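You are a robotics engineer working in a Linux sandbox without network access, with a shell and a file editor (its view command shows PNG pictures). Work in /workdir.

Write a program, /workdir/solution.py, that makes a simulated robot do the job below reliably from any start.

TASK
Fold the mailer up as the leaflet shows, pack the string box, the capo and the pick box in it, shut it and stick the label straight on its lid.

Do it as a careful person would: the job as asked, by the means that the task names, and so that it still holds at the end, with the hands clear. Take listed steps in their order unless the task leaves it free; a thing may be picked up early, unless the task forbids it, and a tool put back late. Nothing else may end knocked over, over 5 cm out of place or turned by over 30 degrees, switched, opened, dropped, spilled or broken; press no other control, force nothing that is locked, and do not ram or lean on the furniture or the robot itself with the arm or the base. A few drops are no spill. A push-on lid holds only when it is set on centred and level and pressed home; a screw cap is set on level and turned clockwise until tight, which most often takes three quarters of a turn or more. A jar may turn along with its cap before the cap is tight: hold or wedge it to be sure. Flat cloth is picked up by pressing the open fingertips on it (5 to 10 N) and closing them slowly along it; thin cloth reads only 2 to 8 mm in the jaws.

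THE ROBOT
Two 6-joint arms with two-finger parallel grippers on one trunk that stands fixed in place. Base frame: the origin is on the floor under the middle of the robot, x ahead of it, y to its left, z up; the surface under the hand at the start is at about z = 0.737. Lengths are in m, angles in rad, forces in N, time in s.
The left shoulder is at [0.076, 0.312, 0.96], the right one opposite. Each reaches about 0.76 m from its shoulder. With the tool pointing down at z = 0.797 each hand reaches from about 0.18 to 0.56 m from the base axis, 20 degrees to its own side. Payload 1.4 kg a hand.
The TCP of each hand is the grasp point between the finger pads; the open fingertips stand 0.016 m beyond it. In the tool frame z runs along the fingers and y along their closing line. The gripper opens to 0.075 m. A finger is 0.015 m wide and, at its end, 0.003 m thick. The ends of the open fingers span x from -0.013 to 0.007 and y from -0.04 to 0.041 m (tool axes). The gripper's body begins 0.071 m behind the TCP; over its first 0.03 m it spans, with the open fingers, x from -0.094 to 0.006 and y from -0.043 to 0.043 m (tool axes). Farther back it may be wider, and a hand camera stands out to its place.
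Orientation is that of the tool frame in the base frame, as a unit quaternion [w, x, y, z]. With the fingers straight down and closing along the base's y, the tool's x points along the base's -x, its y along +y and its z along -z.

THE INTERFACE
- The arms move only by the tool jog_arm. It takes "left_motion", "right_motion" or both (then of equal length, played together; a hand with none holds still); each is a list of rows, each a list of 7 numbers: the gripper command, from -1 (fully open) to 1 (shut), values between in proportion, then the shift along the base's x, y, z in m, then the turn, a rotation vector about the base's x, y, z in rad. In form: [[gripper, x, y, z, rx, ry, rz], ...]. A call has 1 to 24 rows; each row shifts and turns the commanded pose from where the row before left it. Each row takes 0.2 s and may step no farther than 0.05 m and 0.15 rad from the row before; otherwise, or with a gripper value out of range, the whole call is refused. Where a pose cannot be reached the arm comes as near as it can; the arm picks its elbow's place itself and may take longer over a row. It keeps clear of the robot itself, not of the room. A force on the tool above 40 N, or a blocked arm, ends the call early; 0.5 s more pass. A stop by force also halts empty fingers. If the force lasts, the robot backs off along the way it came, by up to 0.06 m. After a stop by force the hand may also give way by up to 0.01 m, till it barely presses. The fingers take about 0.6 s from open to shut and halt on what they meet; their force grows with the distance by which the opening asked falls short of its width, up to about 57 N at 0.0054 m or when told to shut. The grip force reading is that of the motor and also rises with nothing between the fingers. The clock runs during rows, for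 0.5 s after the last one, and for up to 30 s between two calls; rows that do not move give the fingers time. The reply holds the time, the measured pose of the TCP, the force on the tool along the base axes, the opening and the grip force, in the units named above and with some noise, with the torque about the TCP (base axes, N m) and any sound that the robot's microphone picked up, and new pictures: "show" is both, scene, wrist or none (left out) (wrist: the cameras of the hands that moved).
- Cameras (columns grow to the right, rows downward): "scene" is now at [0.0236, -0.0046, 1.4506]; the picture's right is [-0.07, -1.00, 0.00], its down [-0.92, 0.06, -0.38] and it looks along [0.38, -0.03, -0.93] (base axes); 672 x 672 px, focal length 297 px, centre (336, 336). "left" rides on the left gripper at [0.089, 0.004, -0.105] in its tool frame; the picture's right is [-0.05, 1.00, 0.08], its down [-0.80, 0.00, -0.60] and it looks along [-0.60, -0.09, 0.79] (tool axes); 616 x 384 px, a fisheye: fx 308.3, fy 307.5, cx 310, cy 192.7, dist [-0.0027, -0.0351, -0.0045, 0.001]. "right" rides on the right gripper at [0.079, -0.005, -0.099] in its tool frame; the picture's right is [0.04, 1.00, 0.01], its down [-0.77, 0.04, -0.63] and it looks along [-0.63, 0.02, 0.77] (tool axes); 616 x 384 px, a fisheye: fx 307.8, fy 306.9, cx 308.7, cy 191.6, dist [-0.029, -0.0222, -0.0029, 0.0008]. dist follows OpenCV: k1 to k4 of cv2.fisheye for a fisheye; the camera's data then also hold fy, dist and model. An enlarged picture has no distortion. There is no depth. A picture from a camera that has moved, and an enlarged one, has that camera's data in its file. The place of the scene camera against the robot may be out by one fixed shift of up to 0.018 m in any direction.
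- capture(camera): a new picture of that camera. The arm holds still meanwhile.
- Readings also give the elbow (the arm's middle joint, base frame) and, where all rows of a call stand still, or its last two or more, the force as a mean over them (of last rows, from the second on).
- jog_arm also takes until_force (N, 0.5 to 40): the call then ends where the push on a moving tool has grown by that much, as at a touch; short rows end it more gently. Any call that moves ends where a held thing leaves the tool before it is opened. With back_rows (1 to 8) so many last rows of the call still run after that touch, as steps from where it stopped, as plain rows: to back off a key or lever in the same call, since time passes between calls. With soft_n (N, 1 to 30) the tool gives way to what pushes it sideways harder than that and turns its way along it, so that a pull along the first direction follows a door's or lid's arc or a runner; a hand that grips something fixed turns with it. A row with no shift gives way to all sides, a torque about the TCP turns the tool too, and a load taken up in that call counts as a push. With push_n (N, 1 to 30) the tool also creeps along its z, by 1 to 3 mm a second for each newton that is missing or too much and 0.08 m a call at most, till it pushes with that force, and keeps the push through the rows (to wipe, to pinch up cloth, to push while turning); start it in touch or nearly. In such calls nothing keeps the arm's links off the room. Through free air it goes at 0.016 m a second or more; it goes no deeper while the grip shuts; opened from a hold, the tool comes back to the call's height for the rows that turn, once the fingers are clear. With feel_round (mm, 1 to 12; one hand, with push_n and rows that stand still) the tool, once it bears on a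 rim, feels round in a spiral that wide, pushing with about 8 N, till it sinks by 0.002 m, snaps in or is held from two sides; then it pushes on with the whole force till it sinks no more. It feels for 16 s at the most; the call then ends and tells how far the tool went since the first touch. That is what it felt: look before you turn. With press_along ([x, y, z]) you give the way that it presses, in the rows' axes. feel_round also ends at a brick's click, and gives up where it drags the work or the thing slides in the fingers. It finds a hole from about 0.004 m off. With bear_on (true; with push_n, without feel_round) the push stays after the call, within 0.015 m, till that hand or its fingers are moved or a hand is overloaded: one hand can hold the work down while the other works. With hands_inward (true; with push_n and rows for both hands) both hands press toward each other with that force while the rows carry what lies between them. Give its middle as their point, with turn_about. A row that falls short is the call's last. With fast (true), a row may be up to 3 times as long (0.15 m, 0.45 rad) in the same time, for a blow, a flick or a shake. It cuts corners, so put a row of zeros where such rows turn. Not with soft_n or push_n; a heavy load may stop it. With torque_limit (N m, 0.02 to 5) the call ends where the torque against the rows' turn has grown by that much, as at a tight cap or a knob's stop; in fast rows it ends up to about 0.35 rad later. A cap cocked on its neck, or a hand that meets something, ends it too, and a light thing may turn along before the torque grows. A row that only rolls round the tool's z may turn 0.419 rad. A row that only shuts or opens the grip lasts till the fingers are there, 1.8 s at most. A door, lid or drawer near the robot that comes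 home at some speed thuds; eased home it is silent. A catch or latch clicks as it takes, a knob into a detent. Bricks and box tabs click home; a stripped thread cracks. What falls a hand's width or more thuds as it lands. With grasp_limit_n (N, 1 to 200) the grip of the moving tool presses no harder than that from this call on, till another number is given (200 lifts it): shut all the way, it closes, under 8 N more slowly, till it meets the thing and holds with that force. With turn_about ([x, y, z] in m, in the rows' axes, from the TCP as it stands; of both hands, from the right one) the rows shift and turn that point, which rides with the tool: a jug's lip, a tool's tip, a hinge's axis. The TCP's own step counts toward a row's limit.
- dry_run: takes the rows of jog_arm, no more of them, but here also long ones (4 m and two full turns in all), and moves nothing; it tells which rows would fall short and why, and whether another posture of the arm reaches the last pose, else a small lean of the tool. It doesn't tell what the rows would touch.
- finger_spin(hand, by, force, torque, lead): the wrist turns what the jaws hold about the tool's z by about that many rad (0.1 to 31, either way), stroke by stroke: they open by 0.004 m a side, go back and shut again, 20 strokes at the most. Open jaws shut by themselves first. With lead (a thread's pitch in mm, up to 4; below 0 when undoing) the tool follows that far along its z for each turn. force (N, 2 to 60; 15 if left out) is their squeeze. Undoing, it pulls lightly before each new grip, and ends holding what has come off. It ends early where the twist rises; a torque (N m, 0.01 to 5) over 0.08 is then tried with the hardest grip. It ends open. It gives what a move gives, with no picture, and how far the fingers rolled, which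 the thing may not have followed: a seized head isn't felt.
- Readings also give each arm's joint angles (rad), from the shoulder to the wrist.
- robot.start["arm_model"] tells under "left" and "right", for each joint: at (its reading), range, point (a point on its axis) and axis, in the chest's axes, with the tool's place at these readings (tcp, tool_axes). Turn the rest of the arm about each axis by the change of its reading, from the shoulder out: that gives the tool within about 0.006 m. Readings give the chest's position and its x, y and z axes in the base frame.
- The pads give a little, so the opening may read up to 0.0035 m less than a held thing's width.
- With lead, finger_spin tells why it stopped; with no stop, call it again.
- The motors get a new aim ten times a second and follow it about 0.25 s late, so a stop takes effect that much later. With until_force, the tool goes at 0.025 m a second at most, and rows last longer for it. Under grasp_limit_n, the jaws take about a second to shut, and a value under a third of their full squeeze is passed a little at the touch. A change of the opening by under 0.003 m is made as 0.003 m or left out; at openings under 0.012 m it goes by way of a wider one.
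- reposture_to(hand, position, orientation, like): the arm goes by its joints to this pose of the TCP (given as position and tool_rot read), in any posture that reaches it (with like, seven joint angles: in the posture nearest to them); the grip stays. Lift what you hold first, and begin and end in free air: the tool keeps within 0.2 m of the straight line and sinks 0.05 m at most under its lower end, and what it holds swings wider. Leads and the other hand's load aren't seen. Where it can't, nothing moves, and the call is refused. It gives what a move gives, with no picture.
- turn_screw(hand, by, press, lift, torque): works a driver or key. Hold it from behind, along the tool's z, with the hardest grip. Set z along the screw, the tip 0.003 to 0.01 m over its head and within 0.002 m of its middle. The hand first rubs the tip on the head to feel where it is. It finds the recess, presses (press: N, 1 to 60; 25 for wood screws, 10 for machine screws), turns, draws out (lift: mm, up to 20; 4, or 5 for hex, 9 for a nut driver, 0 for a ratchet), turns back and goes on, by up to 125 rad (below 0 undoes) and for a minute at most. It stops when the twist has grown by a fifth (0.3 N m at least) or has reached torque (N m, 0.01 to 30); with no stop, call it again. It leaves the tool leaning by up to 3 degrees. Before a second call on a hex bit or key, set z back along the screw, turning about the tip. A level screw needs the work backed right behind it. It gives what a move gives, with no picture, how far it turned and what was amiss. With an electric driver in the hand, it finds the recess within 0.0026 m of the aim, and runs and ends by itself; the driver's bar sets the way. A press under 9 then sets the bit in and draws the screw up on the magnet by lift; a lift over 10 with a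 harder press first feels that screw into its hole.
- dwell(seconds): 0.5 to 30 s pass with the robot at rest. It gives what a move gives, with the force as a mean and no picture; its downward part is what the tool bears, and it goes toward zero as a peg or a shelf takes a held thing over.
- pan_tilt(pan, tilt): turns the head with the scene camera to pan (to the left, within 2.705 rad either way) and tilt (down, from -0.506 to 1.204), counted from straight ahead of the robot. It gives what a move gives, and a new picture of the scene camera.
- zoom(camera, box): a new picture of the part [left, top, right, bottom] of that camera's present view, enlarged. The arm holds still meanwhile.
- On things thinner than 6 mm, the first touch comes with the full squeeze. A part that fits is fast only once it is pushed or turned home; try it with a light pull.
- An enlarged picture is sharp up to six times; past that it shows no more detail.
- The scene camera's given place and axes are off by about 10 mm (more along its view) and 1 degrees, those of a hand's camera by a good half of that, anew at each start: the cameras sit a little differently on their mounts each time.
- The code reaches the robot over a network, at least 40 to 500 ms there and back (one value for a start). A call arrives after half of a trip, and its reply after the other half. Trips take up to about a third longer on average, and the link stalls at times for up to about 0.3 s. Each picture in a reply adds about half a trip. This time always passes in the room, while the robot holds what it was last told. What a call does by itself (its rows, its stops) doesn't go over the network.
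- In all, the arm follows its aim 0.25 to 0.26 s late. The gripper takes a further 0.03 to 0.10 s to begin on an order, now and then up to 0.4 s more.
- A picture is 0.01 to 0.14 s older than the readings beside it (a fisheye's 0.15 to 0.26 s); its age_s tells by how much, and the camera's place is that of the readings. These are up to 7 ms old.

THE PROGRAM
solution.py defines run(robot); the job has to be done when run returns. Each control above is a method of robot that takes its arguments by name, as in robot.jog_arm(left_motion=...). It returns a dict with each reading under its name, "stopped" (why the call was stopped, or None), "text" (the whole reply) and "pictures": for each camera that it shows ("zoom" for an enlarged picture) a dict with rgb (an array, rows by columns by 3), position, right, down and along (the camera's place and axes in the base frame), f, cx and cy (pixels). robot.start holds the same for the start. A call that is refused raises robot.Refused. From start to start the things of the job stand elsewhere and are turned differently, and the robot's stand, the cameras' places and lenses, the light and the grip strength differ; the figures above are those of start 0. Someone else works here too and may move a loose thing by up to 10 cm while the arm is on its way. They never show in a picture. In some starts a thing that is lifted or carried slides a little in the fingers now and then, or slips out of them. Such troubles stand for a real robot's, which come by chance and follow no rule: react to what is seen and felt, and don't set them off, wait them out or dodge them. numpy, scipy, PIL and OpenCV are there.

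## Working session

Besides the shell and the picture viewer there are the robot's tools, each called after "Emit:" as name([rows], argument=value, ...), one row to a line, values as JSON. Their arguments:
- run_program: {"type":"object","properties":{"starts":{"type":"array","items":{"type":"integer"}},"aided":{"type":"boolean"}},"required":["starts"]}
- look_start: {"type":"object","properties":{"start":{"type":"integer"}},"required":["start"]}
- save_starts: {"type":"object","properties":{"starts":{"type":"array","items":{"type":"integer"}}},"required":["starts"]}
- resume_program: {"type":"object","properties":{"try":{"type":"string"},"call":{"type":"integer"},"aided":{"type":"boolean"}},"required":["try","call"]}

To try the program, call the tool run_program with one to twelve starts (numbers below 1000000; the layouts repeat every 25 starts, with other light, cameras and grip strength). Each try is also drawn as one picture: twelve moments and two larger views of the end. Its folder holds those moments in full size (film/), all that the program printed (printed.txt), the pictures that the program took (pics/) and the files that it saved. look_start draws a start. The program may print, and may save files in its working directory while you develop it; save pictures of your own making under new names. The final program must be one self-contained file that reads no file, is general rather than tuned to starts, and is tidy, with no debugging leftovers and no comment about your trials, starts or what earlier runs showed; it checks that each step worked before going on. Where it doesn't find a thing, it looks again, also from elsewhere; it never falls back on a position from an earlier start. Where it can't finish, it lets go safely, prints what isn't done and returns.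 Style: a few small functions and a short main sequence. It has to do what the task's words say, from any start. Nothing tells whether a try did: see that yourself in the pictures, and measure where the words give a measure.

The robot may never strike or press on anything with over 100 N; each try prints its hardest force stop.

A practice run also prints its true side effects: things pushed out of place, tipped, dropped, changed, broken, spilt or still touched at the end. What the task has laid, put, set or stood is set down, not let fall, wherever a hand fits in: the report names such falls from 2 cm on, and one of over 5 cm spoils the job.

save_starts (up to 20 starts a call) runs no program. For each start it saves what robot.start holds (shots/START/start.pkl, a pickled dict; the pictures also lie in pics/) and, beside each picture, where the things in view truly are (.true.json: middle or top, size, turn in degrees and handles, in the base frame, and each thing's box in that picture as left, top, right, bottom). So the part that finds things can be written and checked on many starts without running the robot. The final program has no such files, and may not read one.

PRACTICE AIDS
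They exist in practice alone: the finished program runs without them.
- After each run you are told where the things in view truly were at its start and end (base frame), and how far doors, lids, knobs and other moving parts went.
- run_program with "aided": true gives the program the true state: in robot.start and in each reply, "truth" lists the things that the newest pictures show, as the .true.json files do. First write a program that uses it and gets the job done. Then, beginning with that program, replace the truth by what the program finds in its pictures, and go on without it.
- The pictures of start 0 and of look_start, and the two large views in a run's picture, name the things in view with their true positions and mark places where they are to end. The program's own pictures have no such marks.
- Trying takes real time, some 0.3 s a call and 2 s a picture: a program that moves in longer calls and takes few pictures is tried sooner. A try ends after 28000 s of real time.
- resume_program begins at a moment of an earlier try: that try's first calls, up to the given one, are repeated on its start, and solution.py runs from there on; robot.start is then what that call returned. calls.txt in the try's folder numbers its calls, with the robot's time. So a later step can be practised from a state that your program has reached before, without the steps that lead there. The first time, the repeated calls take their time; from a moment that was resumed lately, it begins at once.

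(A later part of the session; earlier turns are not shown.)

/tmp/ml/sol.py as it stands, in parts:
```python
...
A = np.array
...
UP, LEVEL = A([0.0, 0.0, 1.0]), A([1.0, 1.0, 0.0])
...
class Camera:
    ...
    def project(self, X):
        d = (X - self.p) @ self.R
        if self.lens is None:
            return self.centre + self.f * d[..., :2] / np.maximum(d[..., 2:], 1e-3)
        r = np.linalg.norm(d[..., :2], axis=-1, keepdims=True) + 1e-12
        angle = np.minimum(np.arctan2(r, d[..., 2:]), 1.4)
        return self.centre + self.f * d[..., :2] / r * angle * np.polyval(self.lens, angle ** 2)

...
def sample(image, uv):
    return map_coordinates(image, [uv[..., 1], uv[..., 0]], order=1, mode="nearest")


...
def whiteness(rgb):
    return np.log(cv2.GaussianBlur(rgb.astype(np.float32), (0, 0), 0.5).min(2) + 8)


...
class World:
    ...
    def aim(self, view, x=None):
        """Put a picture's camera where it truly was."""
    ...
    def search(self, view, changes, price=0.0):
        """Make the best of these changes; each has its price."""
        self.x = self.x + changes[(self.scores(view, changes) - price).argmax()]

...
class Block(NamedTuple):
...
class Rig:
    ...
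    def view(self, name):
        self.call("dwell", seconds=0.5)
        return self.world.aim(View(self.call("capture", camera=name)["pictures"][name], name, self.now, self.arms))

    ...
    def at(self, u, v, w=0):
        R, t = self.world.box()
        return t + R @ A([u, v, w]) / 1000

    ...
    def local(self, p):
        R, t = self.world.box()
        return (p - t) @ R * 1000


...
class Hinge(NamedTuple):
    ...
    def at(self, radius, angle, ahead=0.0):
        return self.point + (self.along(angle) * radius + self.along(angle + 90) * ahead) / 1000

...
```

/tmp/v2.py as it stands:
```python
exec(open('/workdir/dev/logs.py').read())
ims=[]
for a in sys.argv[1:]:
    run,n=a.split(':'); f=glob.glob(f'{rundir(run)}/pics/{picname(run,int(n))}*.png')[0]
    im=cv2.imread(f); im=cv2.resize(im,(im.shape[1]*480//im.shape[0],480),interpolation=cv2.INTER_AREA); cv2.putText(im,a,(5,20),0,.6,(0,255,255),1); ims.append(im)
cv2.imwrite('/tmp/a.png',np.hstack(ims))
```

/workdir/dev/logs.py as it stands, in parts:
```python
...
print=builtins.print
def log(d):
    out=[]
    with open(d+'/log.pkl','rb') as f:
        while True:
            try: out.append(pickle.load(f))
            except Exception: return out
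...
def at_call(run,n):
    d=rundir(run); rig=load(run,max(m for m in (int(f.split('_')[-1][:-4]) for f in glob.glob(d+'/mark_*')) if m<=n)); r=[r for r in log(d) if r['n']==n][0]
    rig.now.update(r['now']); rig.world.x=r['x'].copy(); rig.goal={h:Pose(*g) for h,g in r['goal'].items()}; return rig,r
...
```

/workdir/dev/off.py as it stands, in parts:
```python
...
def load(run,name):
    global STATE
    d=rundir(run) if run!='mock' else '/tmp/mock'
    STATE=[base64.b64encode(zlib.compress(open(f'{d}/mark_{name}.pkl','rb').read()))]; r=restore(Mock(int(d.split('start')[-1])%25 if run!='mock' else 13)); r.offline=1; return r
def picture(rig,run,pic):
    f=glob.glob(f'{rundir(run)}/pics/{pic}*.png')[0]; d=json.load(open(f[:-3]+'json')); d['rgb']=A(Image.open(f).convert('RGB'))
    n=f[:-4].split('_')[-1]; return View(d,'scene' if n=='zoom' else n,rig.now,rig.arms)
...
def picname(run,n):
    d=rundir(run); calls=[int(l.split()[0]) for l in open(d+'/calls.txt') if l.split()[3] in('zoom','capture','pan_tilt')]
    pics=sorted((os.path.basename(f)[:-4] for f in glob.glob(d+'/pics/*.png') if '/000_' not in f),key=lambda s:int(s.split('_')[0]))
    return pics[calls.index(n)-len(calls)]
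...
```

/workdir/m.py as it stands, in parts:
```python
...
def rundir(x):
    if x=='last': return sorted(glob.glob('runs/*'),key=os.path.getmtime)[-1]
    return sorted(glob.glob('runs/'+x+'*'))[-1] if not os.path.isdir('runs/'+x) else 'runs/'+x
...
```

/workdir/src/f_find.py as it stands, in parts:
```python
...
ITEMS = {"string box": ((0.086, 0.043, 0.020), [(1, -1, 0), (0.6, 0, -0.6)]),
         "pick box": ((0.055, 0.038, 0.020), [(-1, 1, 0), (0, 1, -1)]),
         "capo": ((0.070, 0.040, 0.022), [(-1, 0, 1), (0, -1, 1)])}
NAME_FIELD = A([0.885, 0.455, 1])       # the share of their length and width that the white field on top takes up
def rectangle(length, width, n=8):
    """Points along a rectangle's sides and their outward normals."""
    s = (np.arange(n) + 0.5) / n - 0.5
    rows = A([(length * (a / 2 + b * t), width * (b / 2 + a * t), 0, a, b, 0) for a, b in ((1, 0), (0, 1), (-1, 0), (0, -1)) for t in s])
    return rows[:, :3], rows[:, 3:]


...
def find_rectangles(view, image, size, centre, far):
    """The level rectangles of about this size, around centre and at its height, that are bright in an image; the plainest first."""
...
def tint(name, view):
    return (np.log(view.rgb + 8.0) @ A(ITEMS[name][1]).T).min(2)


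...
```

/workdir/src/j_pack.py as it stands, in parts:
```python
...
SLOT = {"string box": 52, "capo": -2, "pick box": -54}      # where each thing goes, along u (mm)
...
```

View /tmp/a.png

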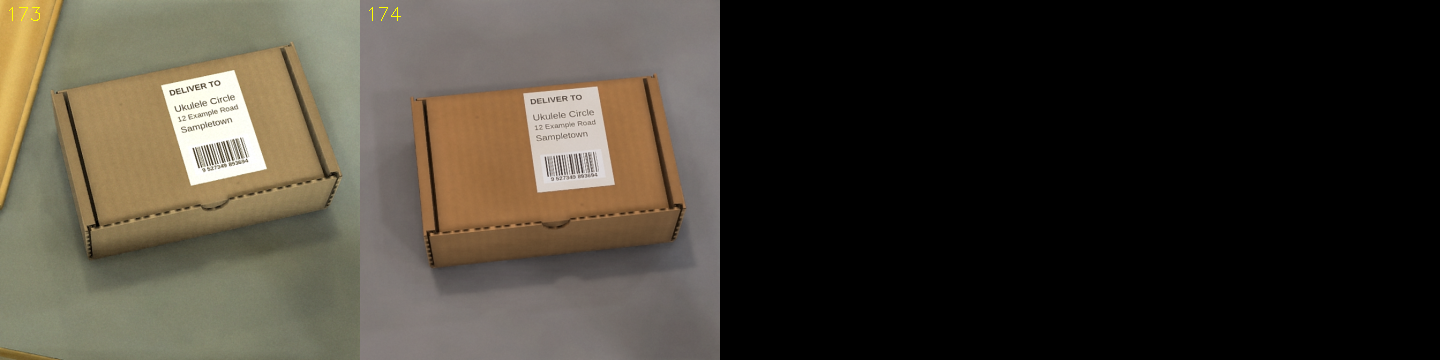

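```bash
cd /workdir && cat src/e_rig.py
```

```text
# ---------------------------------------------------------------- moving

OPEN = 0.075


class Pose(NamedTuple):
    """A waypoint: the point between the fingertips, the tool's axes, the opening and the force to press with."""
    p: np.ndarray
    R: np.ndarray
    gap: float = 0.0
    force: np.ndarray = np.zeros(3)

    def toward(self, other, share):
        return Pose(self.p + (other.p - self.p) * share, rot(rotvec(other.R @ self.R.T) * share) @ self.R,
                    other.gap, self.force + (other.force - self.force) * share)

    def moved(self, by=0.0, **changes):
        return self._replace(p=self.p + by, **changes)

    def eased(self, by=0.0, **changes):
        """The pose without its force."""
        return self.moved(by, force=np.zeros(3), **changes)

    def back(self, distance, **changes):
        """The pose drawn back along the fingers."""
        return self.eased(-distance * self.R[:, 2], **changes)

    def carried(self, R, t):
        return Pose(R @ self.p + t, R @ self.R, self.gap, R @ self.force)


class Way(list):
    """Waypoints in named stretches."""

    def __init__(self, **stretches):
        super().__init__(pose for stretch in stretches.values() for pose in stretch)
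        vars(self).update(stretches)

    def carried(self, R, t):
        return Way(**{name: [pose.carried(R, t) for pose in stretch] for name, stretch in vars(self).items()})


class Block(NamedTuple):
    middle: np.ndarray
    axes: np.ndarray
    half: np.ndarray

    def distance(self, points):
        beyond = np.abs((points - self.middle) @ self.axes) - self.half
        return np.linalg.norm(np.maximum(beyond, 0), axis=-1) + np.minimum(beyond.max(-1), 0)


class Rig:
    """The robot, moved by true fingertip poses."""

    sounds, adrift = "", False

    def __init__(self, robot):
        self.robot, self.now = robot, dict(robot.start)
        self.arms = {h: Arm(self.now, h) for h in HANDS}
        self.world = World(self.arms)
        self.sent = {h: read_pose(self.now, h) for h in HANDS}      # the command, as the readings would give it
        self.goal = {h: Pose(*self.sent[h], OPEN) for h in HANDS}   # where the fingertips are meant to be
        self.obstacles = {"robot": Block((TRUNK_TOP[1] - 0.035) * UP, np.eye(3), TRUNK_TOP[1] * LEVEL + [0.03, 0, 0.035])}
        self.table = Block(np.zeros(3), np.eye(3), A([2, 2, 2]))    # the space over the table, until its edge is seen
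        self.trim = {h: np.zeros(3) for h in HANDS}                 # what is added to make up for friction
        self.exits = {}                                             # the ways by which hands let go of what they hold
        self.snags = {h: [] for h in HANDS}                         # postures in which an arm was stopped
        self.doubts = []                                            # places where a thing was not seen past the arms

    def call(self, control, **arguments):
        self.now.update(getattr(self.robot, control)(**arguments))
        self.sounds += "".join(re.findall(r"heard:.*", self.now["text"]))
        return self.now

    def heard(self, sound):
        return sound in self.sounds

    def gap(self, hand):
        return self.now[hand + "_finger_gap"]

    def joints(self, hand):
        return A(self.now[hand + "_joint angles"])[JOINTS]

    def pose(self, hand):
        self.world.reset(self.world.PLAY[hand], 0, 0)
        return self.world.true_pose(hand, self.joints(hand), *read_pose(self.now, hand))

    def miss(self, hand):
        return self.goal[hand].p - self.pose(hand)[0]

    def command_for(self, hand, pose):
        """The command that brings the fingertips to a true pose and makes them press as wanted."""
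        arm, q = self.arms[hand], self.world.joints_for(hand, pose.p, pose.R, pose.force)
        q -= arm.sag(q)
        beyond = q - np.clip(q, arm.range[:, 0] + 0.01, arm.range[:, 1] - 0.01)
        if (np.abs(beyond) > [0.04, 0.04, 0.5, 0.06, 0.06, 0.15]).any():
            raise Trouble(f"the {hand} hand cannot reach {np.round(pose.p, 3).tolist()}")
        return arm.forward(q - beyond + [0, beyond[2] / 2, 0, beyond[2] / 2, 0, 0])[:2]

    def interpolate(self, ways, step, turn, last):
        """Cut the hands' ways into steps that they take together."""
        steps = {h: [] for h in ways}
        for k in range(max(map(len, ways.values()))):
            to = {h: way[min(k, len(way) - 1)] for h, way in ways.items()}
            n = max(max((np.linalg.norm(to[h].p - last[h].p) + 0.002 * np.linalg.norm(to[h].force - last[h].force)) / step,
                        np.linalg.norm(rotvec(to[h].R @ last[h].R.T)) / turn, k == 0 or to[h].gap != last[h].gap) for h in ways)
            for h in ways:
                steps[h] += [last[h].toward(to[h], s) for s in np.linspace(0, 1, int(np.ceil(n - 1e-3)) + 1)[1:]]
            last = to
        return steps

    def rows(self, hand, poses, commands):
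        """The rows that take a hand through the commands for these poses."""
        rows = []
        for pose, (p1, R1) in zip(poses, commands):
            p0, R0 = self.sent[hand]
            shift, spin = p1 - R1 @ TIP - (p0 - R0 @ TIP), rotvec(R1 @ R0.T)
            shift, spin = shift / max(1, np.linalg.norm(shift) / 0.0499), spin / max(1, np.linalg.norm(spin) / 0.1499)
            self.sent[hand], self.goal[hand] = (p0 - R0 @ TIP + shift + rot(spin) @ R0 @ TIP, rot(spin) @ R0), pose
            rows.append([float(n) for n in (1 - 2 * pose.gap / OPEN, *shift, *spin)])
        return rows

    def move(self, ways, step=0.035, turn=0.13, wait=0, **options):
        """Take the hands along their waypoints. A stop takes both hands' commands back to where they are."""
        steps = {h: way + way[-1:] * wait for h, way in self.interpolate(ways, step, turn, self.goal).items()}
        while any(steps.values()):
            commands = {h: [self.command_for(h, pose.moved(self.trim[h])) for pose in way[:24]] for h, way in steps.items()}
            self.call("jog_arm", **{h + "_motion": self.rows(h, steps[h], commands[h]) for h in steps}, **options)
            done, stopped = 24, self.now["stopped"]
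            if stopped or "out of reach" in self.now["text"]:
                meant, self.adrift = dict(self.goal), True
                for h in HANDS:
                    if stopped or h + " hand out of reach" in self.now["text"]:
                        self.sent[h], self.goal[h] = read_pose(self.now, h), Pose(*self.pose(h), meant[h].gap)
                        self.trim[h] = np.zeros(3)
                slip = re.search(r"row (\d+).*left the tool", stopped or "")
                if not slip:
                    raise self.snag(ways)
                done = int(slip[1])
                self.move({h: [steps[h][done - 1] if h in steps else meant[h]] for h in HANDS}, step=0.015)
            steps = {h: way[done:] for h, way in steps.items()}

    def snag(self, hands):
        for hand in hands:
            self.snags[hand].append(self.joints(hand))
        return Trouble("an arm was held up on its way")

    def push(self, hand, way, **options):
        """Move a hand that pushes the card, while the hand that holds the card down pushes back."""
        hold = self.goal[OTHER[hand]]
        self.move({hand: way, OTHER[hand]: [hold.moved(force=hold.force * UP - 0.8 * pose.force * LEVEL) for pose in way]}, **options)

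    def settle(self, *hands, within=0.0015, most=0.008):
        """Make up for the joints' friction; a hand that presses down keeps its height."""
        for _ in range(4):
            miss = {h: self.miss(h) * (LEVEL if self.goal[h].force.any() else 1) for h in hands}
            miss = {h: m for h, m in miss.items() if np.linalg.norm(m) > within}
            if not miss:
                return
            for h in miss:
                self.trim[h] = np.clip(self.trim[h] + miss[h], -most, most)
            self.move({h: [self.goal[h]] for h in miss})

    def track(self, hand, way, stride=0.014, most=0.03):
        """Push card along waypoints, making up for what the hand stays behind, while the other hand holds against it."""
        other, path = OTHER[hand], self.interpolate({hand: way}, stride / 8, 0.035, self.goal)[hand]
        places, (p0, R0) = A([pose.p for pose in path]), self.pose(other)
        reached, stalls, drift = 0, 0, np.zeros(3)
        while reached < len(path) - 2 and stalls < 4:
            aim = min(reached + 8, len(path) - 1)
            self.push(hand, [path[aim].moved(drift)], step=stride / 1.5)
            p1, R1 = self.pose(other)
            drift = (p1 - p0 + np.cross(rotvec(R1 @ R0.T) * UP, places[aim] - p0) * (self.gap(other) > 0.001)) * LEVEL
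            trim = self.trim[hand] + 0.8 * self.miss(hand)
            self.trim[hand] = trim / max(1, np.linalg.norm(trim) / most)
            misses = np.linalg.norm(places[reached:aim + 1] + drift - self.pose(hand)[0], axis=1)
            gain = (misses - 1e-4 * np.arange(len(misses))).argmin()
            reached, stalls = reached + gain, 0 if gain else stalls + 1
        self.world.x[self.world.BOX][:3] += (self.pose(other)[0] - p0) * LEVEL

    def room(self, points):
        return np.min([block.distance(points) for block in self.obstacles.values()], 0)

    def rate(self, hand, options, card, tips=0.0):
        """Costs and ball centres of a hand's options (dislike, waypoints). Fingertips that are to touch nothing need that much room."""
        arm, first, radii = self.arms[hand], 0 if tips else 2, np.maximum(RADII, tips * (np.arange(len(RADII)) < 2))
        p, R, gap, force = (A([[pose[k] for pose in way] for _, way in options]) for k in range(4))
        q, sent = arm.inverse(p, R), self.world.joints_for(hand, p, R, force)
        slack, centres = np.minimum(arm.slack(q), arm.slack(sent)).min(1), arm.balls(q, gap)
        lowest = (R[:, :, 2] @ HAND_CORNERS.T + gap[..., None] * (R[:, :, 2] @ CORNER_SPREAD.T)).min(2) + p[..., 2]
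        support = np.where(force[..., 2] < -1, -self.table.distance(p), 1)
        swept = np.concatenate([centres, (centres[:, 1:] + centres[:, :-1]) / 2], 1)
        room = np.c_[2 * (lowest - self.at(0, 0, 4)[2]), (self.room(swept) - radii).min(2), support].min(1)
        cost, fit = np.full(len(options), np.inf), (slack > 0.01) & (room > -0.003)
        near = cKDTree(card).query(centres[fit, :, first:], distance_upper_bound=0.065 + tips)[0] - radii[first:]
        cost[fit] = (short(near, 0.001, 0.0015) + short(near, LEEWAY[first:], 0.007) + short(near, 0.04, 0.009) * (tips > 0)).max(2).sum(1)
        cost += A([o[0] for o in options]) + short(room, 0.02, 0.006) + short(slack, 0.2, 0.07)
        for snag in self.snags[hand]:
            cost += 15 * np.exp(-8 * ((q - snag) ** 2).sum(2).min(1))
        return cost, np.stack([centres, arm.balls(sent, gap)], 2)

    def weigh(self, plans, tips=0.0, least=np.inf):
        """The least cost of the hands' plans (options, card to keep clear of) together, and the ways that have it."""
        plans, rated, ways = {**plans, **{h: ([(0, [self.goal[h]])], None) for h in HANDS if h not in plans}}, [], None
        for hand, (options, card) in plans.items():
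            cost, balls = self.rate(hand, options, [-UP] if card is None else card, tips)
            rated.append((hand, np.zeros(1) if card is None else cost, balls))
            if rated[-1][1].min() >= least:
                return np.inf, None
        (one, cost1, balls1), (two, cost2, balls2) = sorted(rated, key=lambda r: len(r[1]))
        for i in np.argsort(cost1)[:30]:
            for rivals in np.array_split(np.argsort(cost2), 1 + len(cost2) // 100):
                rivals = rivals[cost1[i] + cost2[rivals] < least]
                if not len(rivals):
                    break
                apart = distance_apart(balls1[i], balls2[rivals])
                cost = np.where(apart > -0.003, cost1[i] + cost2[rivals] + short(apart, 0.04, 0.006), np.inf)
                if cost.min() < least:
                    least, ways = cost.min(), {one: plans[one][0][i][1], two: plans[two][0][rivals[cost.argmin()]][1]}
        return (least, ways) if ways else (np.inf, None)

    def best(self, plans, tips=0.0):
        ways = self.weigh(plans, tips)[1]
        if not ways:
            raise Trouble("the arms have no room for a move")
        return {h: ways[h] for h in plans}

    def travel(self, targets, tips=0.004):
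        """Take the hands to these poses through free air, with that much room for the fingertips and what they hold."""
        def ways(hand):
            arm, a, b = self.arms[hand], self.goal[hand], targets[hand]
            q0, q1 = arm.inverse(a.p, a.R), arm.inverse(b.p, b.R)
            line = np.clip(q0 + np.outer(np.interp(range(1, 27), (4, 23), (0, 1)), q1 - q0), *(arm.range + [0.06, -0.06]).T)
            for lift, aside, fold_in in product((0, 0.07, 0.15, 0.25, 0.4, 0.6), (0, 0.15, 0.35), (0, 0.5, 1)):
                detour = A([-aside, -lift * (1 + fold_in), lift * fold_in * 1.2, 0, 0, 0])
                q = np.clip(line + np.outer(np.interp(range(1, 27), (0, 6, 21, 27), (0, 1, 1, 0)), detour),
                            np.minimum(line, arm.range[:, 0] + 0.15), np.maximum(line, arm.range[:, 1] - 0.15))
                yield 4 * np.abs(detour).sum(), [*map(Pose, *arm.forward(q)[:2], [a.gap] * 12 + [b.gap] * 14), b]
        moving = [h for h in targets if not np.allclose(targets[h].p, self.goal[h].p)]
        if moving:
            self.trim.update({h: np.zeros(3) for h in moving})
            best = self.best({h: (list(ways(h)), self.world.card()) for h in moving}, tips)
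            self.move({h: way[2::3] for h, way in best.items()}, step=0.045, turn=0.145)

    def parked(self, hand, swing=0.9):
        """A pose out of the head's sight of the table, turned as near to this far outward as there is room."""
        options = [(3 * abs(angle - swing), [Pose(self.arms[hand].points[0] * LEVEL + turn @ [0.235, 0, 0.95], turn @ DOWN, OPEN)])
                   for angle in np.arange(-0.7, 1.3, 0.1) for turn in [rot(-UP * SIDE[hand] * angle)]]
        return options[self.rate(hand, options, [-UP])[0].argmin()][1][0]

    def park(self, swing=0.9):
        self.travel({h: self.parked(h, swing) for h in HANDS})
        if self.adrift or any(np.linalg.norm(self.miss(h)) > 0.02 for h in HANDS):
            self.realign()

    def realign(self):
        """A stop leaves the hands' commands off the readings; set them anew, in free air."""
        for hand in HANDS:
            (p, R), self.sent[hand] = self.sent[hand], read_pose(self.now, hand)
            with suppress(self.robot.Refused):
                self.call("reposture_to", hand=hand, position=(p - R @ TIP).tolist(), like=self.now[hand + "_joint angles"],
                          orientation=np.roll(Rotation.from_matrix(R).as_quat(), 1).tolist())
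                self.sent[hand] = p, R
        self.adrift = False

    def view(self, name):
        self.call("dwell", seconds=0.5)
        return self.world.aim(View(self.call("capture", camera=name)["pictures"][name], name, self.now, self.arms))

    def close_view(self, centre, half):
        """An enlarged picture of the scene around a point."""
        head = self.head
        head.p, head.R = head.told
        uv, size = head.project(centre), head.f[0] * half / ((centre - head.p) @ head.R[:, 2])
        corner = np.clip(uv - size, 0, A(head.rgb.shape[1::-1]) - 1 - 2 * size).astype(int)
        box = left, top, right, bottom = [int(n) for n in (*corner, *(corner + int(2 * size)))]
        view = View(self.call("zoom", camera="scene", box=box)["pictures"]["zoom"], "scene", self.now, self.arms)
        view.room, view.card = cv2.resize(head.room[top:bottom, left:right], view.rgb.shape[1::-1]), head.card
        return self.world.aim(view)

    def turn_head(self, pan, tilt):
        self.head = View(self.call("pan_tilt", pan=pan, tilt=tilt)["pictures"]["scene"], "scene", self.now, self.arms)
        return self.head

    # Places and ways in the mailer's frame (mm, degrees).

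    def at(self, u, v, w=0):
        R, t = self.world.box()
        return t + R @ A([u, v, w]) / 1000

    def way(self, u, v, w=0):
        return self.world.box()[0] @ unit([u, v, w])

    def local(self, p):
        R, t = self.world.box()
        return (p - t) @ R * 1000
```

```bash
cd /workdir && sed -n '592,602p' runs/135_start164/calls.txt | tr '\n' ';'; python3 /tmp/v2.py 135_start164:552 135_start164:562 135_start164:593; cat /tmp/w4.py; cat dev/repick.py
```

```text
592 1139.8 s jog_arm;593 1139.8 s zoom;594 1140.5 s zoom;595 1140.6 s zoom;596 1140.9 s zoom;597 1141.1 s zoom;598 1144.7 s jog_arm;599 1144.8 s zoom;600 1148.3 s jog_arm;601 1148.4 s zoom;602 1150.8 s jog_arm;exec(open('/workdir/dev/logs.py').read())
import time
rng=np.random.default_rng(int(sys.argv[1]))
rig=mockrig(int(sys.argv[1])); w=rig.world; rig.stage='packing'
w.fix(front=89,back=90,lid=0,tuck=0,wingL=0,wingR=0,**{k+e:a for k,a in dict(outer=90,top=84,inner=96,fear=90,bear=90).items() for e in 'LR'})
w.x[w.PLACE]=PLACES[place_dislikes(rig,FOR_SIDES).argmin()]
all_={k:rig.obstacles.pop(k) for k in SLOT}
for j,name in enumerate(SLOT):
    n=0
    while n<9:
        half=A(ITEMS[name][0])/2; u,v,yaw=rng.uniform(-80,30),rng.uniform(-30,30),rng.uniform(0,180)
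        c=A(list(product((-1,1),(-1,1),(0,))))*half*1000@rot(UP*rad(yaw)).T+[u,v,0]
        if np.abs(c[:,1]).max()>59 or c[:,0].min()<-90 or c[:,0].max()>(90,30,-22)[j]: continue
        n+=1
        loose={k:all_[k] for k in list(SLOT)[j:]}; loose[name]=Block(rig.at(u,v,10),w.box()[0]@rot(UP*rad(yaw)),half)
        P=sorted(packing_plans(rig,name,loose),key=lambda p:p[0])
        print(name,'%.0f %.0f %.0f'%(u,v,yaw),len(P),P and ('%.0f'%P[0][0],P[0][1],'%.0f'%(P[0][2].take[0].gap*1000),describe(rig,P[0][2].take[0])))
@wrap(None,'restore')
def _(old,robot):
    rig=old(robot); rig.obstacles.setdefault('capo',rig.obstacles['pick box']); return rig
def run(robot):
    rig=drive(robot,first='packing the string box, the capo and the pick box')
    rig.call('dwell',seconds=20)
```

View /tmp/a.png

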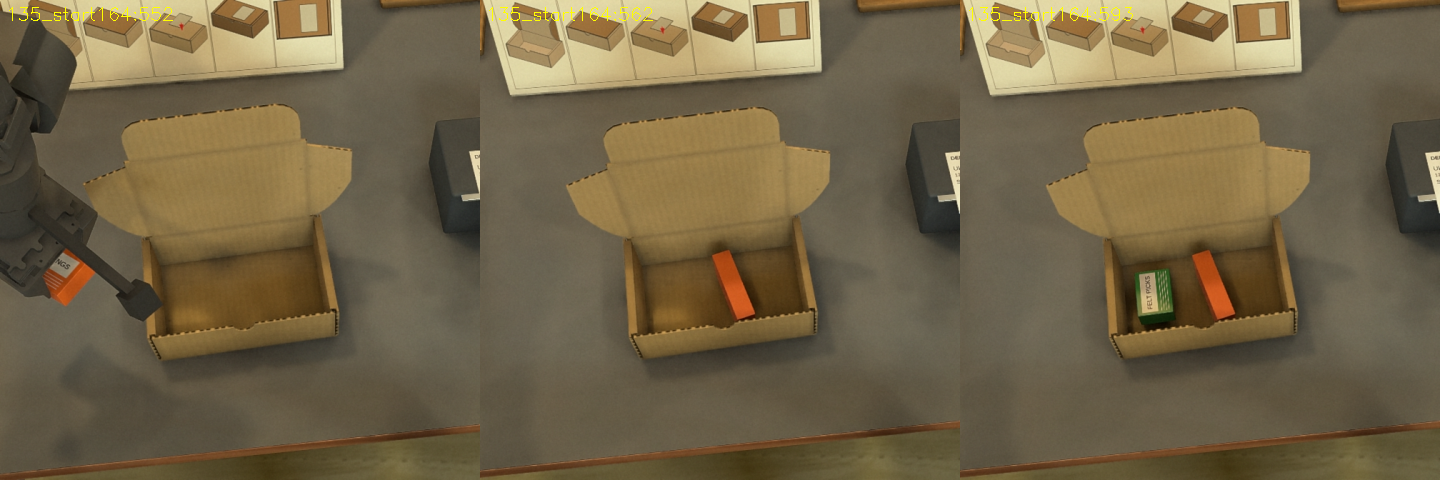

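```bash
cd /workdir && cat > /tmp/p2.py <<'E'
exec(open('/workdir/dev/logs.py').read())
for m in (572,601):
    rig=load('135_start164',m)
    for k,b in rig.obstacles.items(): print(m,k,np.round(rig.local(b.middle)).tolist(),np.round(b.half*2000).tolist(),round(np.degrees(np.arctan2(b.axes[1,0],b.axes[0,0]))))
r=[r for r in log(rundir('135_start164')) if r['n']==601][0]
T=r['now']['truth']; T=T['things'] if isinstance(T,dict) else T
for k in T:
    if k['name'] in SLOT: print(k['name'],np.round(rig.local(A(k['centre']))).tolist(),k['yaw'],k['tilt'])
E
python3 /tmp/p2.py; sed -n '562,572p' runs/135_start164/calls.txt | tr '\n' ';'; grep -n "" runs/135_start164/printed.txt | sed -n '/packing 0/,/packing 3/p' | cut -c1-200
```

```text
572 robot [22.0, -450.0, 131.0] [370.0, 1000.0, 70.0] 0
572 room [1059.0, 28.0, 74.0] [2000.0, 1000.0, 460.0] 7
572 label [304.0, 62.0, 74.0] [91.0, 62.0, 0.0] 7
572 feeder [305.0, 100.0, 37.0] [120.0, 122.0, 74.0] 7
572 tray [-375.0, 86.0, 5.0] [277.0, 174.0, 10.0] 8
572 leaflet [-17.0, 845.0, 0.0] [1000.0, 720.0, 600.0] 5
572 string box [-377.0, 101.0, 14.0] [72.0, 44.0, 20.0] -82
572 capo [-376.0, 86.0, 15.0] [71.0, 42.0, 22.0] -82
572 pick box [-395.0, 163.0, 14.0] [58.0, 40.0, 20.0] 88
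601 robot [22.0, -450.0, 131.0] [370.0, 1000.0, 70.0] 0
601 room [1059.0, 27.0, 74.0] [2000.0, 1000.0, 460.0] 7
601 label [303.0, 61.0, 74.0] [91.0, 62.0, 0.0] 7
601 feeder [305.0, 99.0, 37.0] [120.0, 122.0, 74.0] 7
601 tray [-375.0, 87.0, 5.0] [277.0, 174.0, 10.0] 8
601 leaflet [-16.0, 845.0, 0.0] [1000.0, 720.0, 600.0] 5
601 string box [-377.0, 101.0, 14.0] [72.0, 44.0, 20.0] -82
601 capo [-376.0, 87.0, 15.0] [71.0, 42.0, 22.0] -82
string box [15.0, -7.0, 23.0] -159.0 90
capo [-376.0, 88.0, 15.0] -82.0 0
pick box [-54.0, 7.0, 12.0] 9.0 0
562 1097.9 s zoom;563 1098.5 s zoom;564 1098.6 s zoom;565 1098.9 s zoom;566 1099.2 s zoom;567 1102.8 s jog_arm;568 1102.9 s zoom;569 1106.5 s jog_arm;570 1106.5 s zoom;571 1107.7 s jog_arm;572 1107.7 s zoom;
```

```bash
cd /workdir && cat > /tmp/p3.py <<'E'
exec(open('/workdir/dev/logs.py').read())
def cands(name, view, centre, far, roughly=False):
    size, white, colour = A(ITEMS[name][0]), whiteness(view.rgb), tint(name, view)
    top, depth = centre + UP * (size[2] + 0.004), UP * size / 2
    fields = find_rectangles(view, white, (size * NAME_FIELD)[:2], top, far)
    boxes = [Block(b.middle + b.axes[:, 1] * side * b.half[1] - depth, b.axes, b.half / NAME_FIELD + depth) for b in fields for side in (0.66, -0.66)]
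    n=len(boxes)
    if roughly: boxes += [Block(b.middle - depth, b.axes, b.half + depth) for b in find_rectangles(view, white, size[:2], top, far)]
    for k,box in enumerate(boxes):
        rim, out = (a @ box.axes.T for a in rectangle(*2 * box.half[:2] - 0.004))
        rim += box.middle - np.outer(np.sign(((view.p - box.middle - rim) * out).sum(1)), depth)
        uv=view.project(rim)
        yield box,k>=n,{o:sample(tint(o,view),uv) for o in ITEMS}
rows=[]
for d in sorted(glob.glob('/workdir/runs/13[0-35]_start*')):
    run=d.split('/')[-1]
    if not os.path.exists(d+'/log.pkl') or not os.path.exists(d+'/mark_0.pkl'): continue
    txt=open(d+'/printed.txt').read(); 
    import re
    m=re.search(r'^\s*(\d+).*- packing 0',os.popen(f'/workdir/tr {run}').read(),re.M)
    if not m: continue
    n=int(m[1])
    try:
        rig,r=at_call(run,n); v=rig.world.aim(picture(rig,run,picname(run,n)))
    except Exception as e: print(run,n,e); continue
    T=r['now'].get('truth') or []; T=T['things'] if isinstance(T,dict) else T
    for name in ITEMS:
        b0=rig.obstacles[name]
        for box,rough,t in cands(name,v,rig.obstacles['capo'].middle*LEVEL+rig.at(0,0)*UP,0.27,True):
            off=np.linalg.norm((box.middle-b0.middle)[:2])*1000; o=max(np.percentile(t[k],75) for k in ITEMS if k!=name)
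            if np.percentile(t[name],75)>0.2 and t[name].mean()>-0.1:
                print(run[:3]+run[-3:],name[:3],'R' if rough else ' ','off %3.0f'%off,'p75 %.2f mean %.2f other %.2f p95img %.2f'%(np.percentile(t[name],75),t[name].mean(),o,np.percentile(tint(name,v),95)))
E
timeout 500 python3 /tmp/p3.py > /tmp/p3.txt; wc -l /tmp/p3.txt; awk '{for(i=1;i<=NF;i++) if($i=="off" && $(i+1)>20) print}' /tmp/p3.txt | head -40; echo; awk '{for(i=1;i<=NF;i++) if($i=="off" && $(i+1)<=4) print $(i+3)-$(i+7), $0}' /tmp/p3.txt | sort -n | head -12;  awk '{for(i=1;i<=NF;i++) if($i=="off" && $(i+1)<=4) print $(i+7), $0}' /tmp/p3.txt | sort -n | tail -8
```

```text
196 /tmp/p3.txt
131125 str   off 100 p75 0.25 mean -0.08 other 0.26 p95img 0.29
131130 str   off  93 p75 0.38 mean -0.03 other 0.36 p95img 0.44
131135 str   off  93 p75 0.36 mean -0.07 other 0.40 p95img 0.40
131137 str   off 105 p75 0.29 mean -0.07 other 0.35 p95img 0.32
131139 str   off  98 p75 0.28 mean -0.07 other 0.33 p95img 0.34
135162 str   off 106 p75 0.34 mean -0.03 other 0.29 p95img 0.38
135164 str   off  74 p75 0.31 mean -0.05 other 0.28 p95img 0.36
135172 str   off  89 p75 0.39 mean -0.06 other 0.38 p95img 0.40

0.09 135172 pic   off   0 p75 0.21 mean 0.06 other 0.12 p95img -0.07
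0.32 135166 cap   off   0 p75 0.29 mean 0.12 other -0.03 p95img -0.26
0.35 131125 cap   off   0 p75 0.29 mean 0.17 other -0.06 p95img -0.17
0.4 130147 pic   off   0 p75 0.35 mean 0.20 other -0.05 p95img 0.01
0.41 130144 cap   off   0 p75 0.22 mean 0.20 other -0.19 p95img -0.10
0.44 135162 cap   off   0 p75 0.29 mean 0.22 other -0.15 p95img -0.19
0.45 131131 cap   off   0 p75 0.41 mean 0.04 other -0.04 p95img -0.25
0.48 135171 cap   off   0 p75 0.34 mean 0.22 other -0.14 p95img -0.17
0.49 130126 pic   off   0 p75 0.39 mean 0.25 other -0.10 p95img -0.11
0.49 130136 cap   off   0 p75 0.27 mean 0.25 other -0.22 p95img -0.18
0.5 131126 cap   off   0 p75 0.45 mean 0.24 other -0.05 p95img -0.22
0.5 131136 cap   off   0 p75 0.28 mean 0.25 other -0.22 p95img -0.18
-0.08 131132 cap   off   0 p75 0.43 mean 0.27 other -0.08 p95img -0.14
-0.07 130126 cap   off   0 p75 0.44 mean 0.26 other -0.07 p95img -0.23
-0.06 131125 cap   off   0 p75 0.29 mean 0.17 other -0.06 p95img -0.17
-0.05 130147 pic   off   0 p75 0.35 mean 0.20 other -0.05 p95img 0.01
-0.05 131126 cap   off   0 p75 0.45 mean 0.24 other -0.05 p95img -0.22
-0.04 131131 cap   off   0 p75 0.41 mean 0.04 other -0.04 p95img -0.25
-0.03 135166 cap   off   0 p75 0.29 mean 0.12 other -0.03 p95img -0.26
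0.12 135172 pic   off   0 p75 0.21 mean 0.06 other 0.12 p95img -0.07
```

```bash
cd /workdir && grep str /tmp/p3.txt | awk '{for(i=1;i<=NF;i++) if($i=="off" && $(i+1)<=4) print $(i+5), $0}' | sort -n | head -6; ./tr 135_start156 360 470 | cut -c1-200; cat src/h_walls.py
```

```text
0.43 135165 str   off   0 p75 0.45 mean 0.43 other -0.40 p95img 0.10
0.52 135168 str   off   0 p75 0.53 mean 0.52 other -0.51 p95img 0.30
0.54 130147 str   off   0 p75 0.56 mean 0.54 other -0.53 p95img 0.31
0.56 130141 str   off   0 p75 0.58 mean 0.56 other -0.55 p95img 0.32
0.57 131135 str   off   0 p75 0.57 mean 0.57 other -0.56 p95img 0.40
0.58 130136 str   off   0 p75 0.60 mean 0.58 other -0.57 p95img 0.37
363 peak fearR=170
364 done F22/5 fearR=97
368 - right back ear in 0
368 here 78 -> goal (0.39 -0.08 -90) dislike 6
368 MOVE to (0.390 -0.080 -90) 
378 done F20/12 err [2 4 2] 
382 plan 266 128s r[ 95 102 92] t16@20 c@-49 | l[-58 -4 21] t55@-118 c@-28
386 right back ear in: an arm was held up on its way
387 done F2/2 fearL=96 front=83
392 - right back ear in 1
392 plan 331 52s r[161 88 74] t32@20 c@-104 | l[-58 -4 21] t55@-118 c@-28
396 right back ear in: an arm was held up on its way
397 done F8/2 err [ 0 5 -1] fearL=90 front=92
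402 - right back ear in 2
402 here inf -> goal (0.39 -0.06 -106) dislike 9
402 MOVE to (0.390 -0.060 -106) 
411 done F12/13 err [ 1 -2 2] fearL=86
415 here 513 -> goal (0.41 -0.14 -82) dislike 8
415 MOVE to (0.410 -0.140 -85) 
426 done F15/16 err [ 11 -17 0] 
431 MOVE to (0.410 -0.140 -82) 
442 done F10/12 err [-3 0 -1] 
446 plan 429 174s r[163 73 74] t40@-20 c@-102 | l[-58 -4 21] t55@-130 c@-40
450 right back ear in: an arm was held up on its way
451 done F3/2 err [ 1 4 -1] back=78 fearL=90
456 - right back ear in 3
456 plan 374 55s r[165 71 73] t40@-20 c@-103 | l[-58 -4 21] t55@-131 c@158
460 right back ear in: an arm was held up on its way
461 done F8/1 fearL=86
466 ERROR FAILED right back ear in: Trouble('folding the right back ear in does not work') [('fold_ear', 1816), ('persist', 1571)]
466 END FAILED right back ear in: Trouble('folding the right back ear in does not work') t=1184 real 2430 cpu 499 MB 383
# ---------------------------------------------------------------- front and back walls

FORE = {"front": -1, "back": 1}
FINGER_EDGES = np.concatenate([np.linspace(b[k], b[k + 4], 12) for b in hand_blocks(0)[:2] for k in range(12)])


def prise_way(hinge, radius, angle, lean, camera, grip):
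    """One finger's pad presses on a flat panel's cut edge and takes it up by friction."""
    R = hinge.tool(84, lean, camera)
    finger = R[:, 1] * np.sign(R[:, 1] @ hinge.flat) * 0.025 - UP * 0.006 * abs(np.sin(rad(lean)))

    def pose(r, a, height, inward=0.0, lift=0.0):
        return Pose(hinge.at(radius + r, a) + UP * (height - CARD / 2) / 1000 - finger, R, 0.05,
                    lift * hinge.along(a + 90) - inward * hinge.along(a))
    return [pose(7, 0, 22), pose(4, 0, 4), pose(4, 0, -4), pose(4, 0, -2, 0, -3.5), pose(-1, 0, -2, grip, -3.5), pose(-1, 0, 7, grip, 1)] + [
        pose(-1, a, 0, grip, 1) for a in (*range(17, angle, 13), angle)]


def prise(rig, hand, way):
    """Take a flat panel up by its edge. A finger that slips over the edge shoots inward."""
    grip = way[4].force * LEVEL
    rig.move({hand: way[:2]}, step=0.012)
    rig.settle(hand, within=0.0012)
    rig.push(hand, way[2:4], step=0.004)
    rig.push(hand, way[4:5], step=0.004, wait=2)
    rig.push(hand, way[5:6], step=0.004)
    if -rig.miss(hand) @ unit(grip) > 0.004 + 0.0006 * np.linalg.norm(grip):
        rig.push(hand, way[:1], step=0.012)
        raise Trouble("a flap does not come up from the table")
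    rig.push(hand, way[6:], step=0.01, wait=7)
    rig.trim[hand] *= 0


def pinch(rig, hand, way, step=0.012):
    rig.move({hand: way}, step=step, wait=4, grasp_limit_n=200)
    if rig.gap(hand) < 0.001:
        raise Trouble("the fingers close on nothing")


def bear_down(rig, hand):
    """Press on till a hand is as low as it is meant to be, and give the crease time to set."""
    for _ in range(4):
        rig.trim[hand] += 1.5 * np.clip(rig.miss(hand), -0.005, 0) * UP
        rig.move({hand: [rig.goal[hand]]})
    rig.call("dwell", seconds=3)
    rig.trim[hand] *= 0


def sweeping(hinge, radius, angle, R, depth, out, force=0.0):
    """The pose in which shut fingers push a panel round its crease, reaching behind it by depth past the edge that faces out."""
    hull = FINGER_EDGES @ R.T * 1000
    behind = hull[hull @ out < depth] @ hinge.along(angle + 90)
    return Pose(hinge.at(radius, angle, -behind.max()), R, 0.0, force * hinge.along(angle + 90))


def side_leans(rig, hand, tilts, ways):
    """Tool axes for a hand that leans toward its own side of the mailer, or by these ways round from there toward the front."""
    s = SIDE[hand]
    return A([leaning(rig.way(s * np.cos(way), -np.sin(way)), tilt, -s * roll) for tilt, way, roll in product(tilts, rad(ways), range(-80, 121, 20))])


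def best_chains(leans, stages):
    """The cheapest ways to lean through the stages of a push, given each lean's cost at each, with little turning in between."""
    turning = 8 * (3 - np.einsum("aij,bij->ab", leans, leans))
    total, chains = np.zeros(len(leans)), np.zeros((len(leans), 0), int)
    for costs in stages:
        chains = np.c_[chains[(total + turning).argmin(1)], :len(leans)]
        total = (total + turning).min(1) + np.minimum(costs, 1000)
    return chains[total.argsort()[:25]]


def tip_options(rig, wall):
    """Ways to prise a left ear up, take it by its faces, tip its wall up with it and press it flat again."""
    name, f = wall[0] + "earL", FORE[wall]
    hinge, edge, ear = crease(rig, wall, 0), crease(rig, name, 82 * f), crease(rig, name, 87 * f)
    for slant, lean, camera, lift in product((-8, 0, 8), (-24, -12, 0, 12, 24), (1, -1), (44, 54)):
        R, up = ear.tool(56, lean, camera), prise_way(edge, 57.2, 56, slant, camera, 3.5)
        under = [ear.pushing(r, 0, R, 0.07).moved(UP * h) for r, h in ((70, 0.03), (63, 0.004), (45, 0.004))]
        grip = Pose(ear.at(25, 56), R)
        top = hinge.turned(grip, lift)
        down = [Pose(rig.at(-u, f * v, w), up[0].R) for u, v, w in ((128, 58, 70), (132, 64, 30), (138, 69, 4))]
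        lying = rig.world.angle(name) < 12
        yield (slant / 5) ** 2 + abs(lean) / 20 + (54 - lift) / 5, Way(
            prise=up * lying, off=[up[-1].eased(rig.way(-1, 0, 1) * 0.015)] * lying + under[:1], pinch=under[1:] + [grip],
            lift=[hinge.turned(grip, lift / 2), top], leave=[top.back(0.045, gap=0.04), down[0]], flatten=down[1:] + [down[2].moved(force=-2 * UP)])


def tip_wall(rig, wall):
    world, ear = rig.world, wall[0] + "earL"
    spots = [(abs(u - 10) / 30 + (50 - v) / 20, u, FORE[wall] * v) for u in (-10, 20, 50, 80) for v in (30, 48)]
    way = set_to(rig, FOR_WALLS, LEFT, lambda: ((tip_options(rig, wall), world.card([ear, wall, "outerL"])),
                                                (pin_options(rig, spots, 12), world.card(**{wall: 54}))))
    if way.prise:
        prise(rig, LEFT, way.prise)
    rig.push(LEFT, way.off, step=0.015)
    pinch(rig, LEFT, way.pinch, 0.01)
    rig.move({LEFT: way.lift}, step=0.008, turn=0.08, wait=14)
    rig.move({LEFT: [way.lift[-1].moved(gap=0.04)]}, wait=1)
    rig.move({LEFT: way.leave}, step=0.025)
    rig.move({LEFT: way.flatten}, step=0.012, wait=5)
    rig.move({LEFT: way.flatten[::-1]}, step=0.015)
    world.expect(**{wall: 18, ear: 9})


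def front_options(rig):
    """Ways to push the front wall up and over with one open finger."""
    angles = np.linspace(rig.world.angle("front"), 160, 11)
    for u, lean, camera, first in product((26, 45), (-30, -15, 0, 15, 30), (1, -1), (62, 72)):
        wall = crease(rig, "front", -u)
        push = [wall.pushing(55, a, wall.tool(np.interp(a, (20, 110), (first, 90)), lean, camera), 0.035, 12, 4.5 * (a > angles[0])) for a in angles]
        near = [push[0].moved(rig.way(0, -1) * 0.012 + UP * h) for h in (0.045, 0)]
        yield (lean / 25) ** 2 + (first - 62 + u - 26) / 10, Way(near=near, push=push)


def fold_front(rig):
    world = rig.world
    spots = [(abs(u - 10) / 30 + abs(v - 10) / 20, u, v) for u in (-10, 15, 40) for v in (10, 25)]
    way = set_to(rig, FOR_WALLS, LEFT, lambda: ((front_options(rig), world.card(["front", "fearL", "fearR"])),
                                                (pin_options(rig, spots, 18), world.card(front=145))))
    rig.move({LEFT: way.near}, step=0.015)
    rig.track(LEFT, way.push)
    bear_down(rig, LEFT)
    upright = min(way.push, key=lambda pose: abs(rig.local(pose.p)[1] + 48))
    back = [pose.eased() for pose in way.push[::-1] if rig.local(pose.p)[1] >= rig.local(upright.p)[1]]
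    rig.push(LEFT, back + [upright.eased(UP * 0.04)], step=0.015)
    world.expect(front=85)


def lid_raise_options(rig):
    """Ways to take the lid, and the back wall with it, up by a finger behind its wing."""
    start, table = rig.world.angle("back"), rig.at(0, 0, 3)[2]
    for near, far, tilt, first in product((-0.6, -0.35, -0.1), (-0.1, 0.1), (60, 70), (54, 64)):
        push = []
        for angle in (start - 3, *np.linspace(start + 10, 106, 6)):
            toward, lean, u, radius, force = (np.interp(angle, (start, 45, 70, 100), values) for values in (
                (near, near / 2, far, far), (first, 80, 75, tilt), (113, 110, 103, 96), (130, 130, 125, 120), (0, 2, 2, 2)))
            pose = sweeping(crease(rig, "back", -u), radius, angle, tilted(rig, (-1, toward), lean, (0, -1)), 133 - u, rig.way(-1, 0), force)
            push.append(pose.moved(UP * max(0, table - pose.p[2])))
        yield (64 - first) / 5 - 2 * near - 4 * far, Way(
            near=[push[0].moved(rig.way(-1, 0, 0.8) * 0.06), push[0].moved(rig.way(-1, 0, 0.2) * 0.03), push[0]], push=push[1:],
            leave=[push[-2].eased(), push[-4].eased(), push[-4].eased(rig.way(-1, 0) * 0.055)])


def raise_lid(rig):
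    world = rig.world
    spots = [((u / 35) ** 2 + abs(v - 10) / 20, u, v) for u in (20, 55, 85, 130) for v in (10, -15)]
    way = set_to(rig, FOR_WALLS, LEFT, lambda: ((lid_raise_options(rig), world.card(["back", "lid", "tuck", "wingL", "bearL"])),
                                                (pin_options(rig, spots, 20), world.card(back=106))))
    rig.move({LEFT: way.near}, step=0.015)
    rig.move({LEFT: way.push}, step=0.015, wait=18)
    rig.move({LEFT: way.leave}, step=0.025)
    world.expect(back=55)


def lid_over_options(rig):
    """Ways to lay the standing lid over the floor, by a finger that slides from behind its tuck flap down to the wall, and to let it up again."""
    start, out, leans = rig.world.angle("back"), rig.way(-1, 0), side_leans(rig, LEFT, range(10, 81, 10), range(-45, 46, 15))
    stages = [(start - 5, 190, 56), ((start + 80) / 2, 190, 56), (90, 185, 56), (103, 170, 56), (113, 145, 56), (121, 115, 54), (127, 85, 50),
              (132, 60, 45), (141, 58, 45), (151, 58, 45), (162, 58, 45), (125, 62, 50), (112, 105, 56), (98, 150, 56), (78, 185, 56)]
    poses = [[sweeping(wall, radius, angle, R, 27, out, 1.5 * angle / radius * (k > 0)) for R in leans]
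             for k, (angle, radius, u) in enumerate(stages) for wall in [crease(rig, "back", -u)]]
    costs = A([rig.rate(LEFT, [(0, [pose]) for pose in stage], rig.world.card(stages=1, back=angle, lid=3))[0] for stage, (angle, _, _) in zip(poses, stages)])
    for chain in best_chains(leans, costs):
        way = [stage[k] for stage, k in zip(poses, chain)]
        yield costs[range(len(chain)), chain].mean(), Way(
            near=[way[0].moved(out * 0.05), way[0]], push=way[1:3], press=way[3:11],
            leave=[pose.eased() for pose in way[9:7:-1] + way[11:]] + [way[-1].eased(out * 0.05)])


def lay_lid_over(rig):
    world = rig.world
    spots = [(abs(u - 186) / 15 + abs(v) / 20, u, v) for u in (175, 186, 200) for v in (0, -25)]
    way = set_to(rig, FOR_WALLS, LEFT, lambda: ((lid_over_options(rig), world.card(["back", "lid", "tuck", "wingL", "wingR", "bearL", "bearR"])),
                                                (pin_options(rig, spots, 24), world.card(back=156))))
    rig.move({LEFT: way.near}, step=0.015)
    rig.move({LEFT: way.push}, step=0.02)
    rig.track(LEFT, way.press)
    bear_down(rig, LEFT)
    rig.push(LEFT, way.leave, step=0.02)
    world.expect(back=88)


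def raise_wall(rig, wall, least):
    """Card springs back, so a wall is folded nearly flat over the floor to stay upright."""
    def step(_):
        if rig.world.angle(wall) < 10:
            tip_wall(rig, wall)
        elif wall == "front":
            fold_front(rig)
        elif rig.world.angle(wall) < 40:
            raise_lid(rig)
        else:
            lay_lid_over(rig)

    def stands(tries):
        ears = range(-42, 15, 4) if rig.world.angle(wall) > 60 else range(0, 50, 4)     # folding a wall over bends its ears back
        look(rig, {wall: np.arange(0, 106, 1.5)}, {wall[0] + "earL": ears}, {wall[0] + "earR": [a for a in ears if a < 15]})
        return rig.world.angle(wall) > least - 1.5 * tries
    if rig.world.angle(wall) < least:
        persist(rig, f"raising the {wall} wall", step, stands, 8)
```

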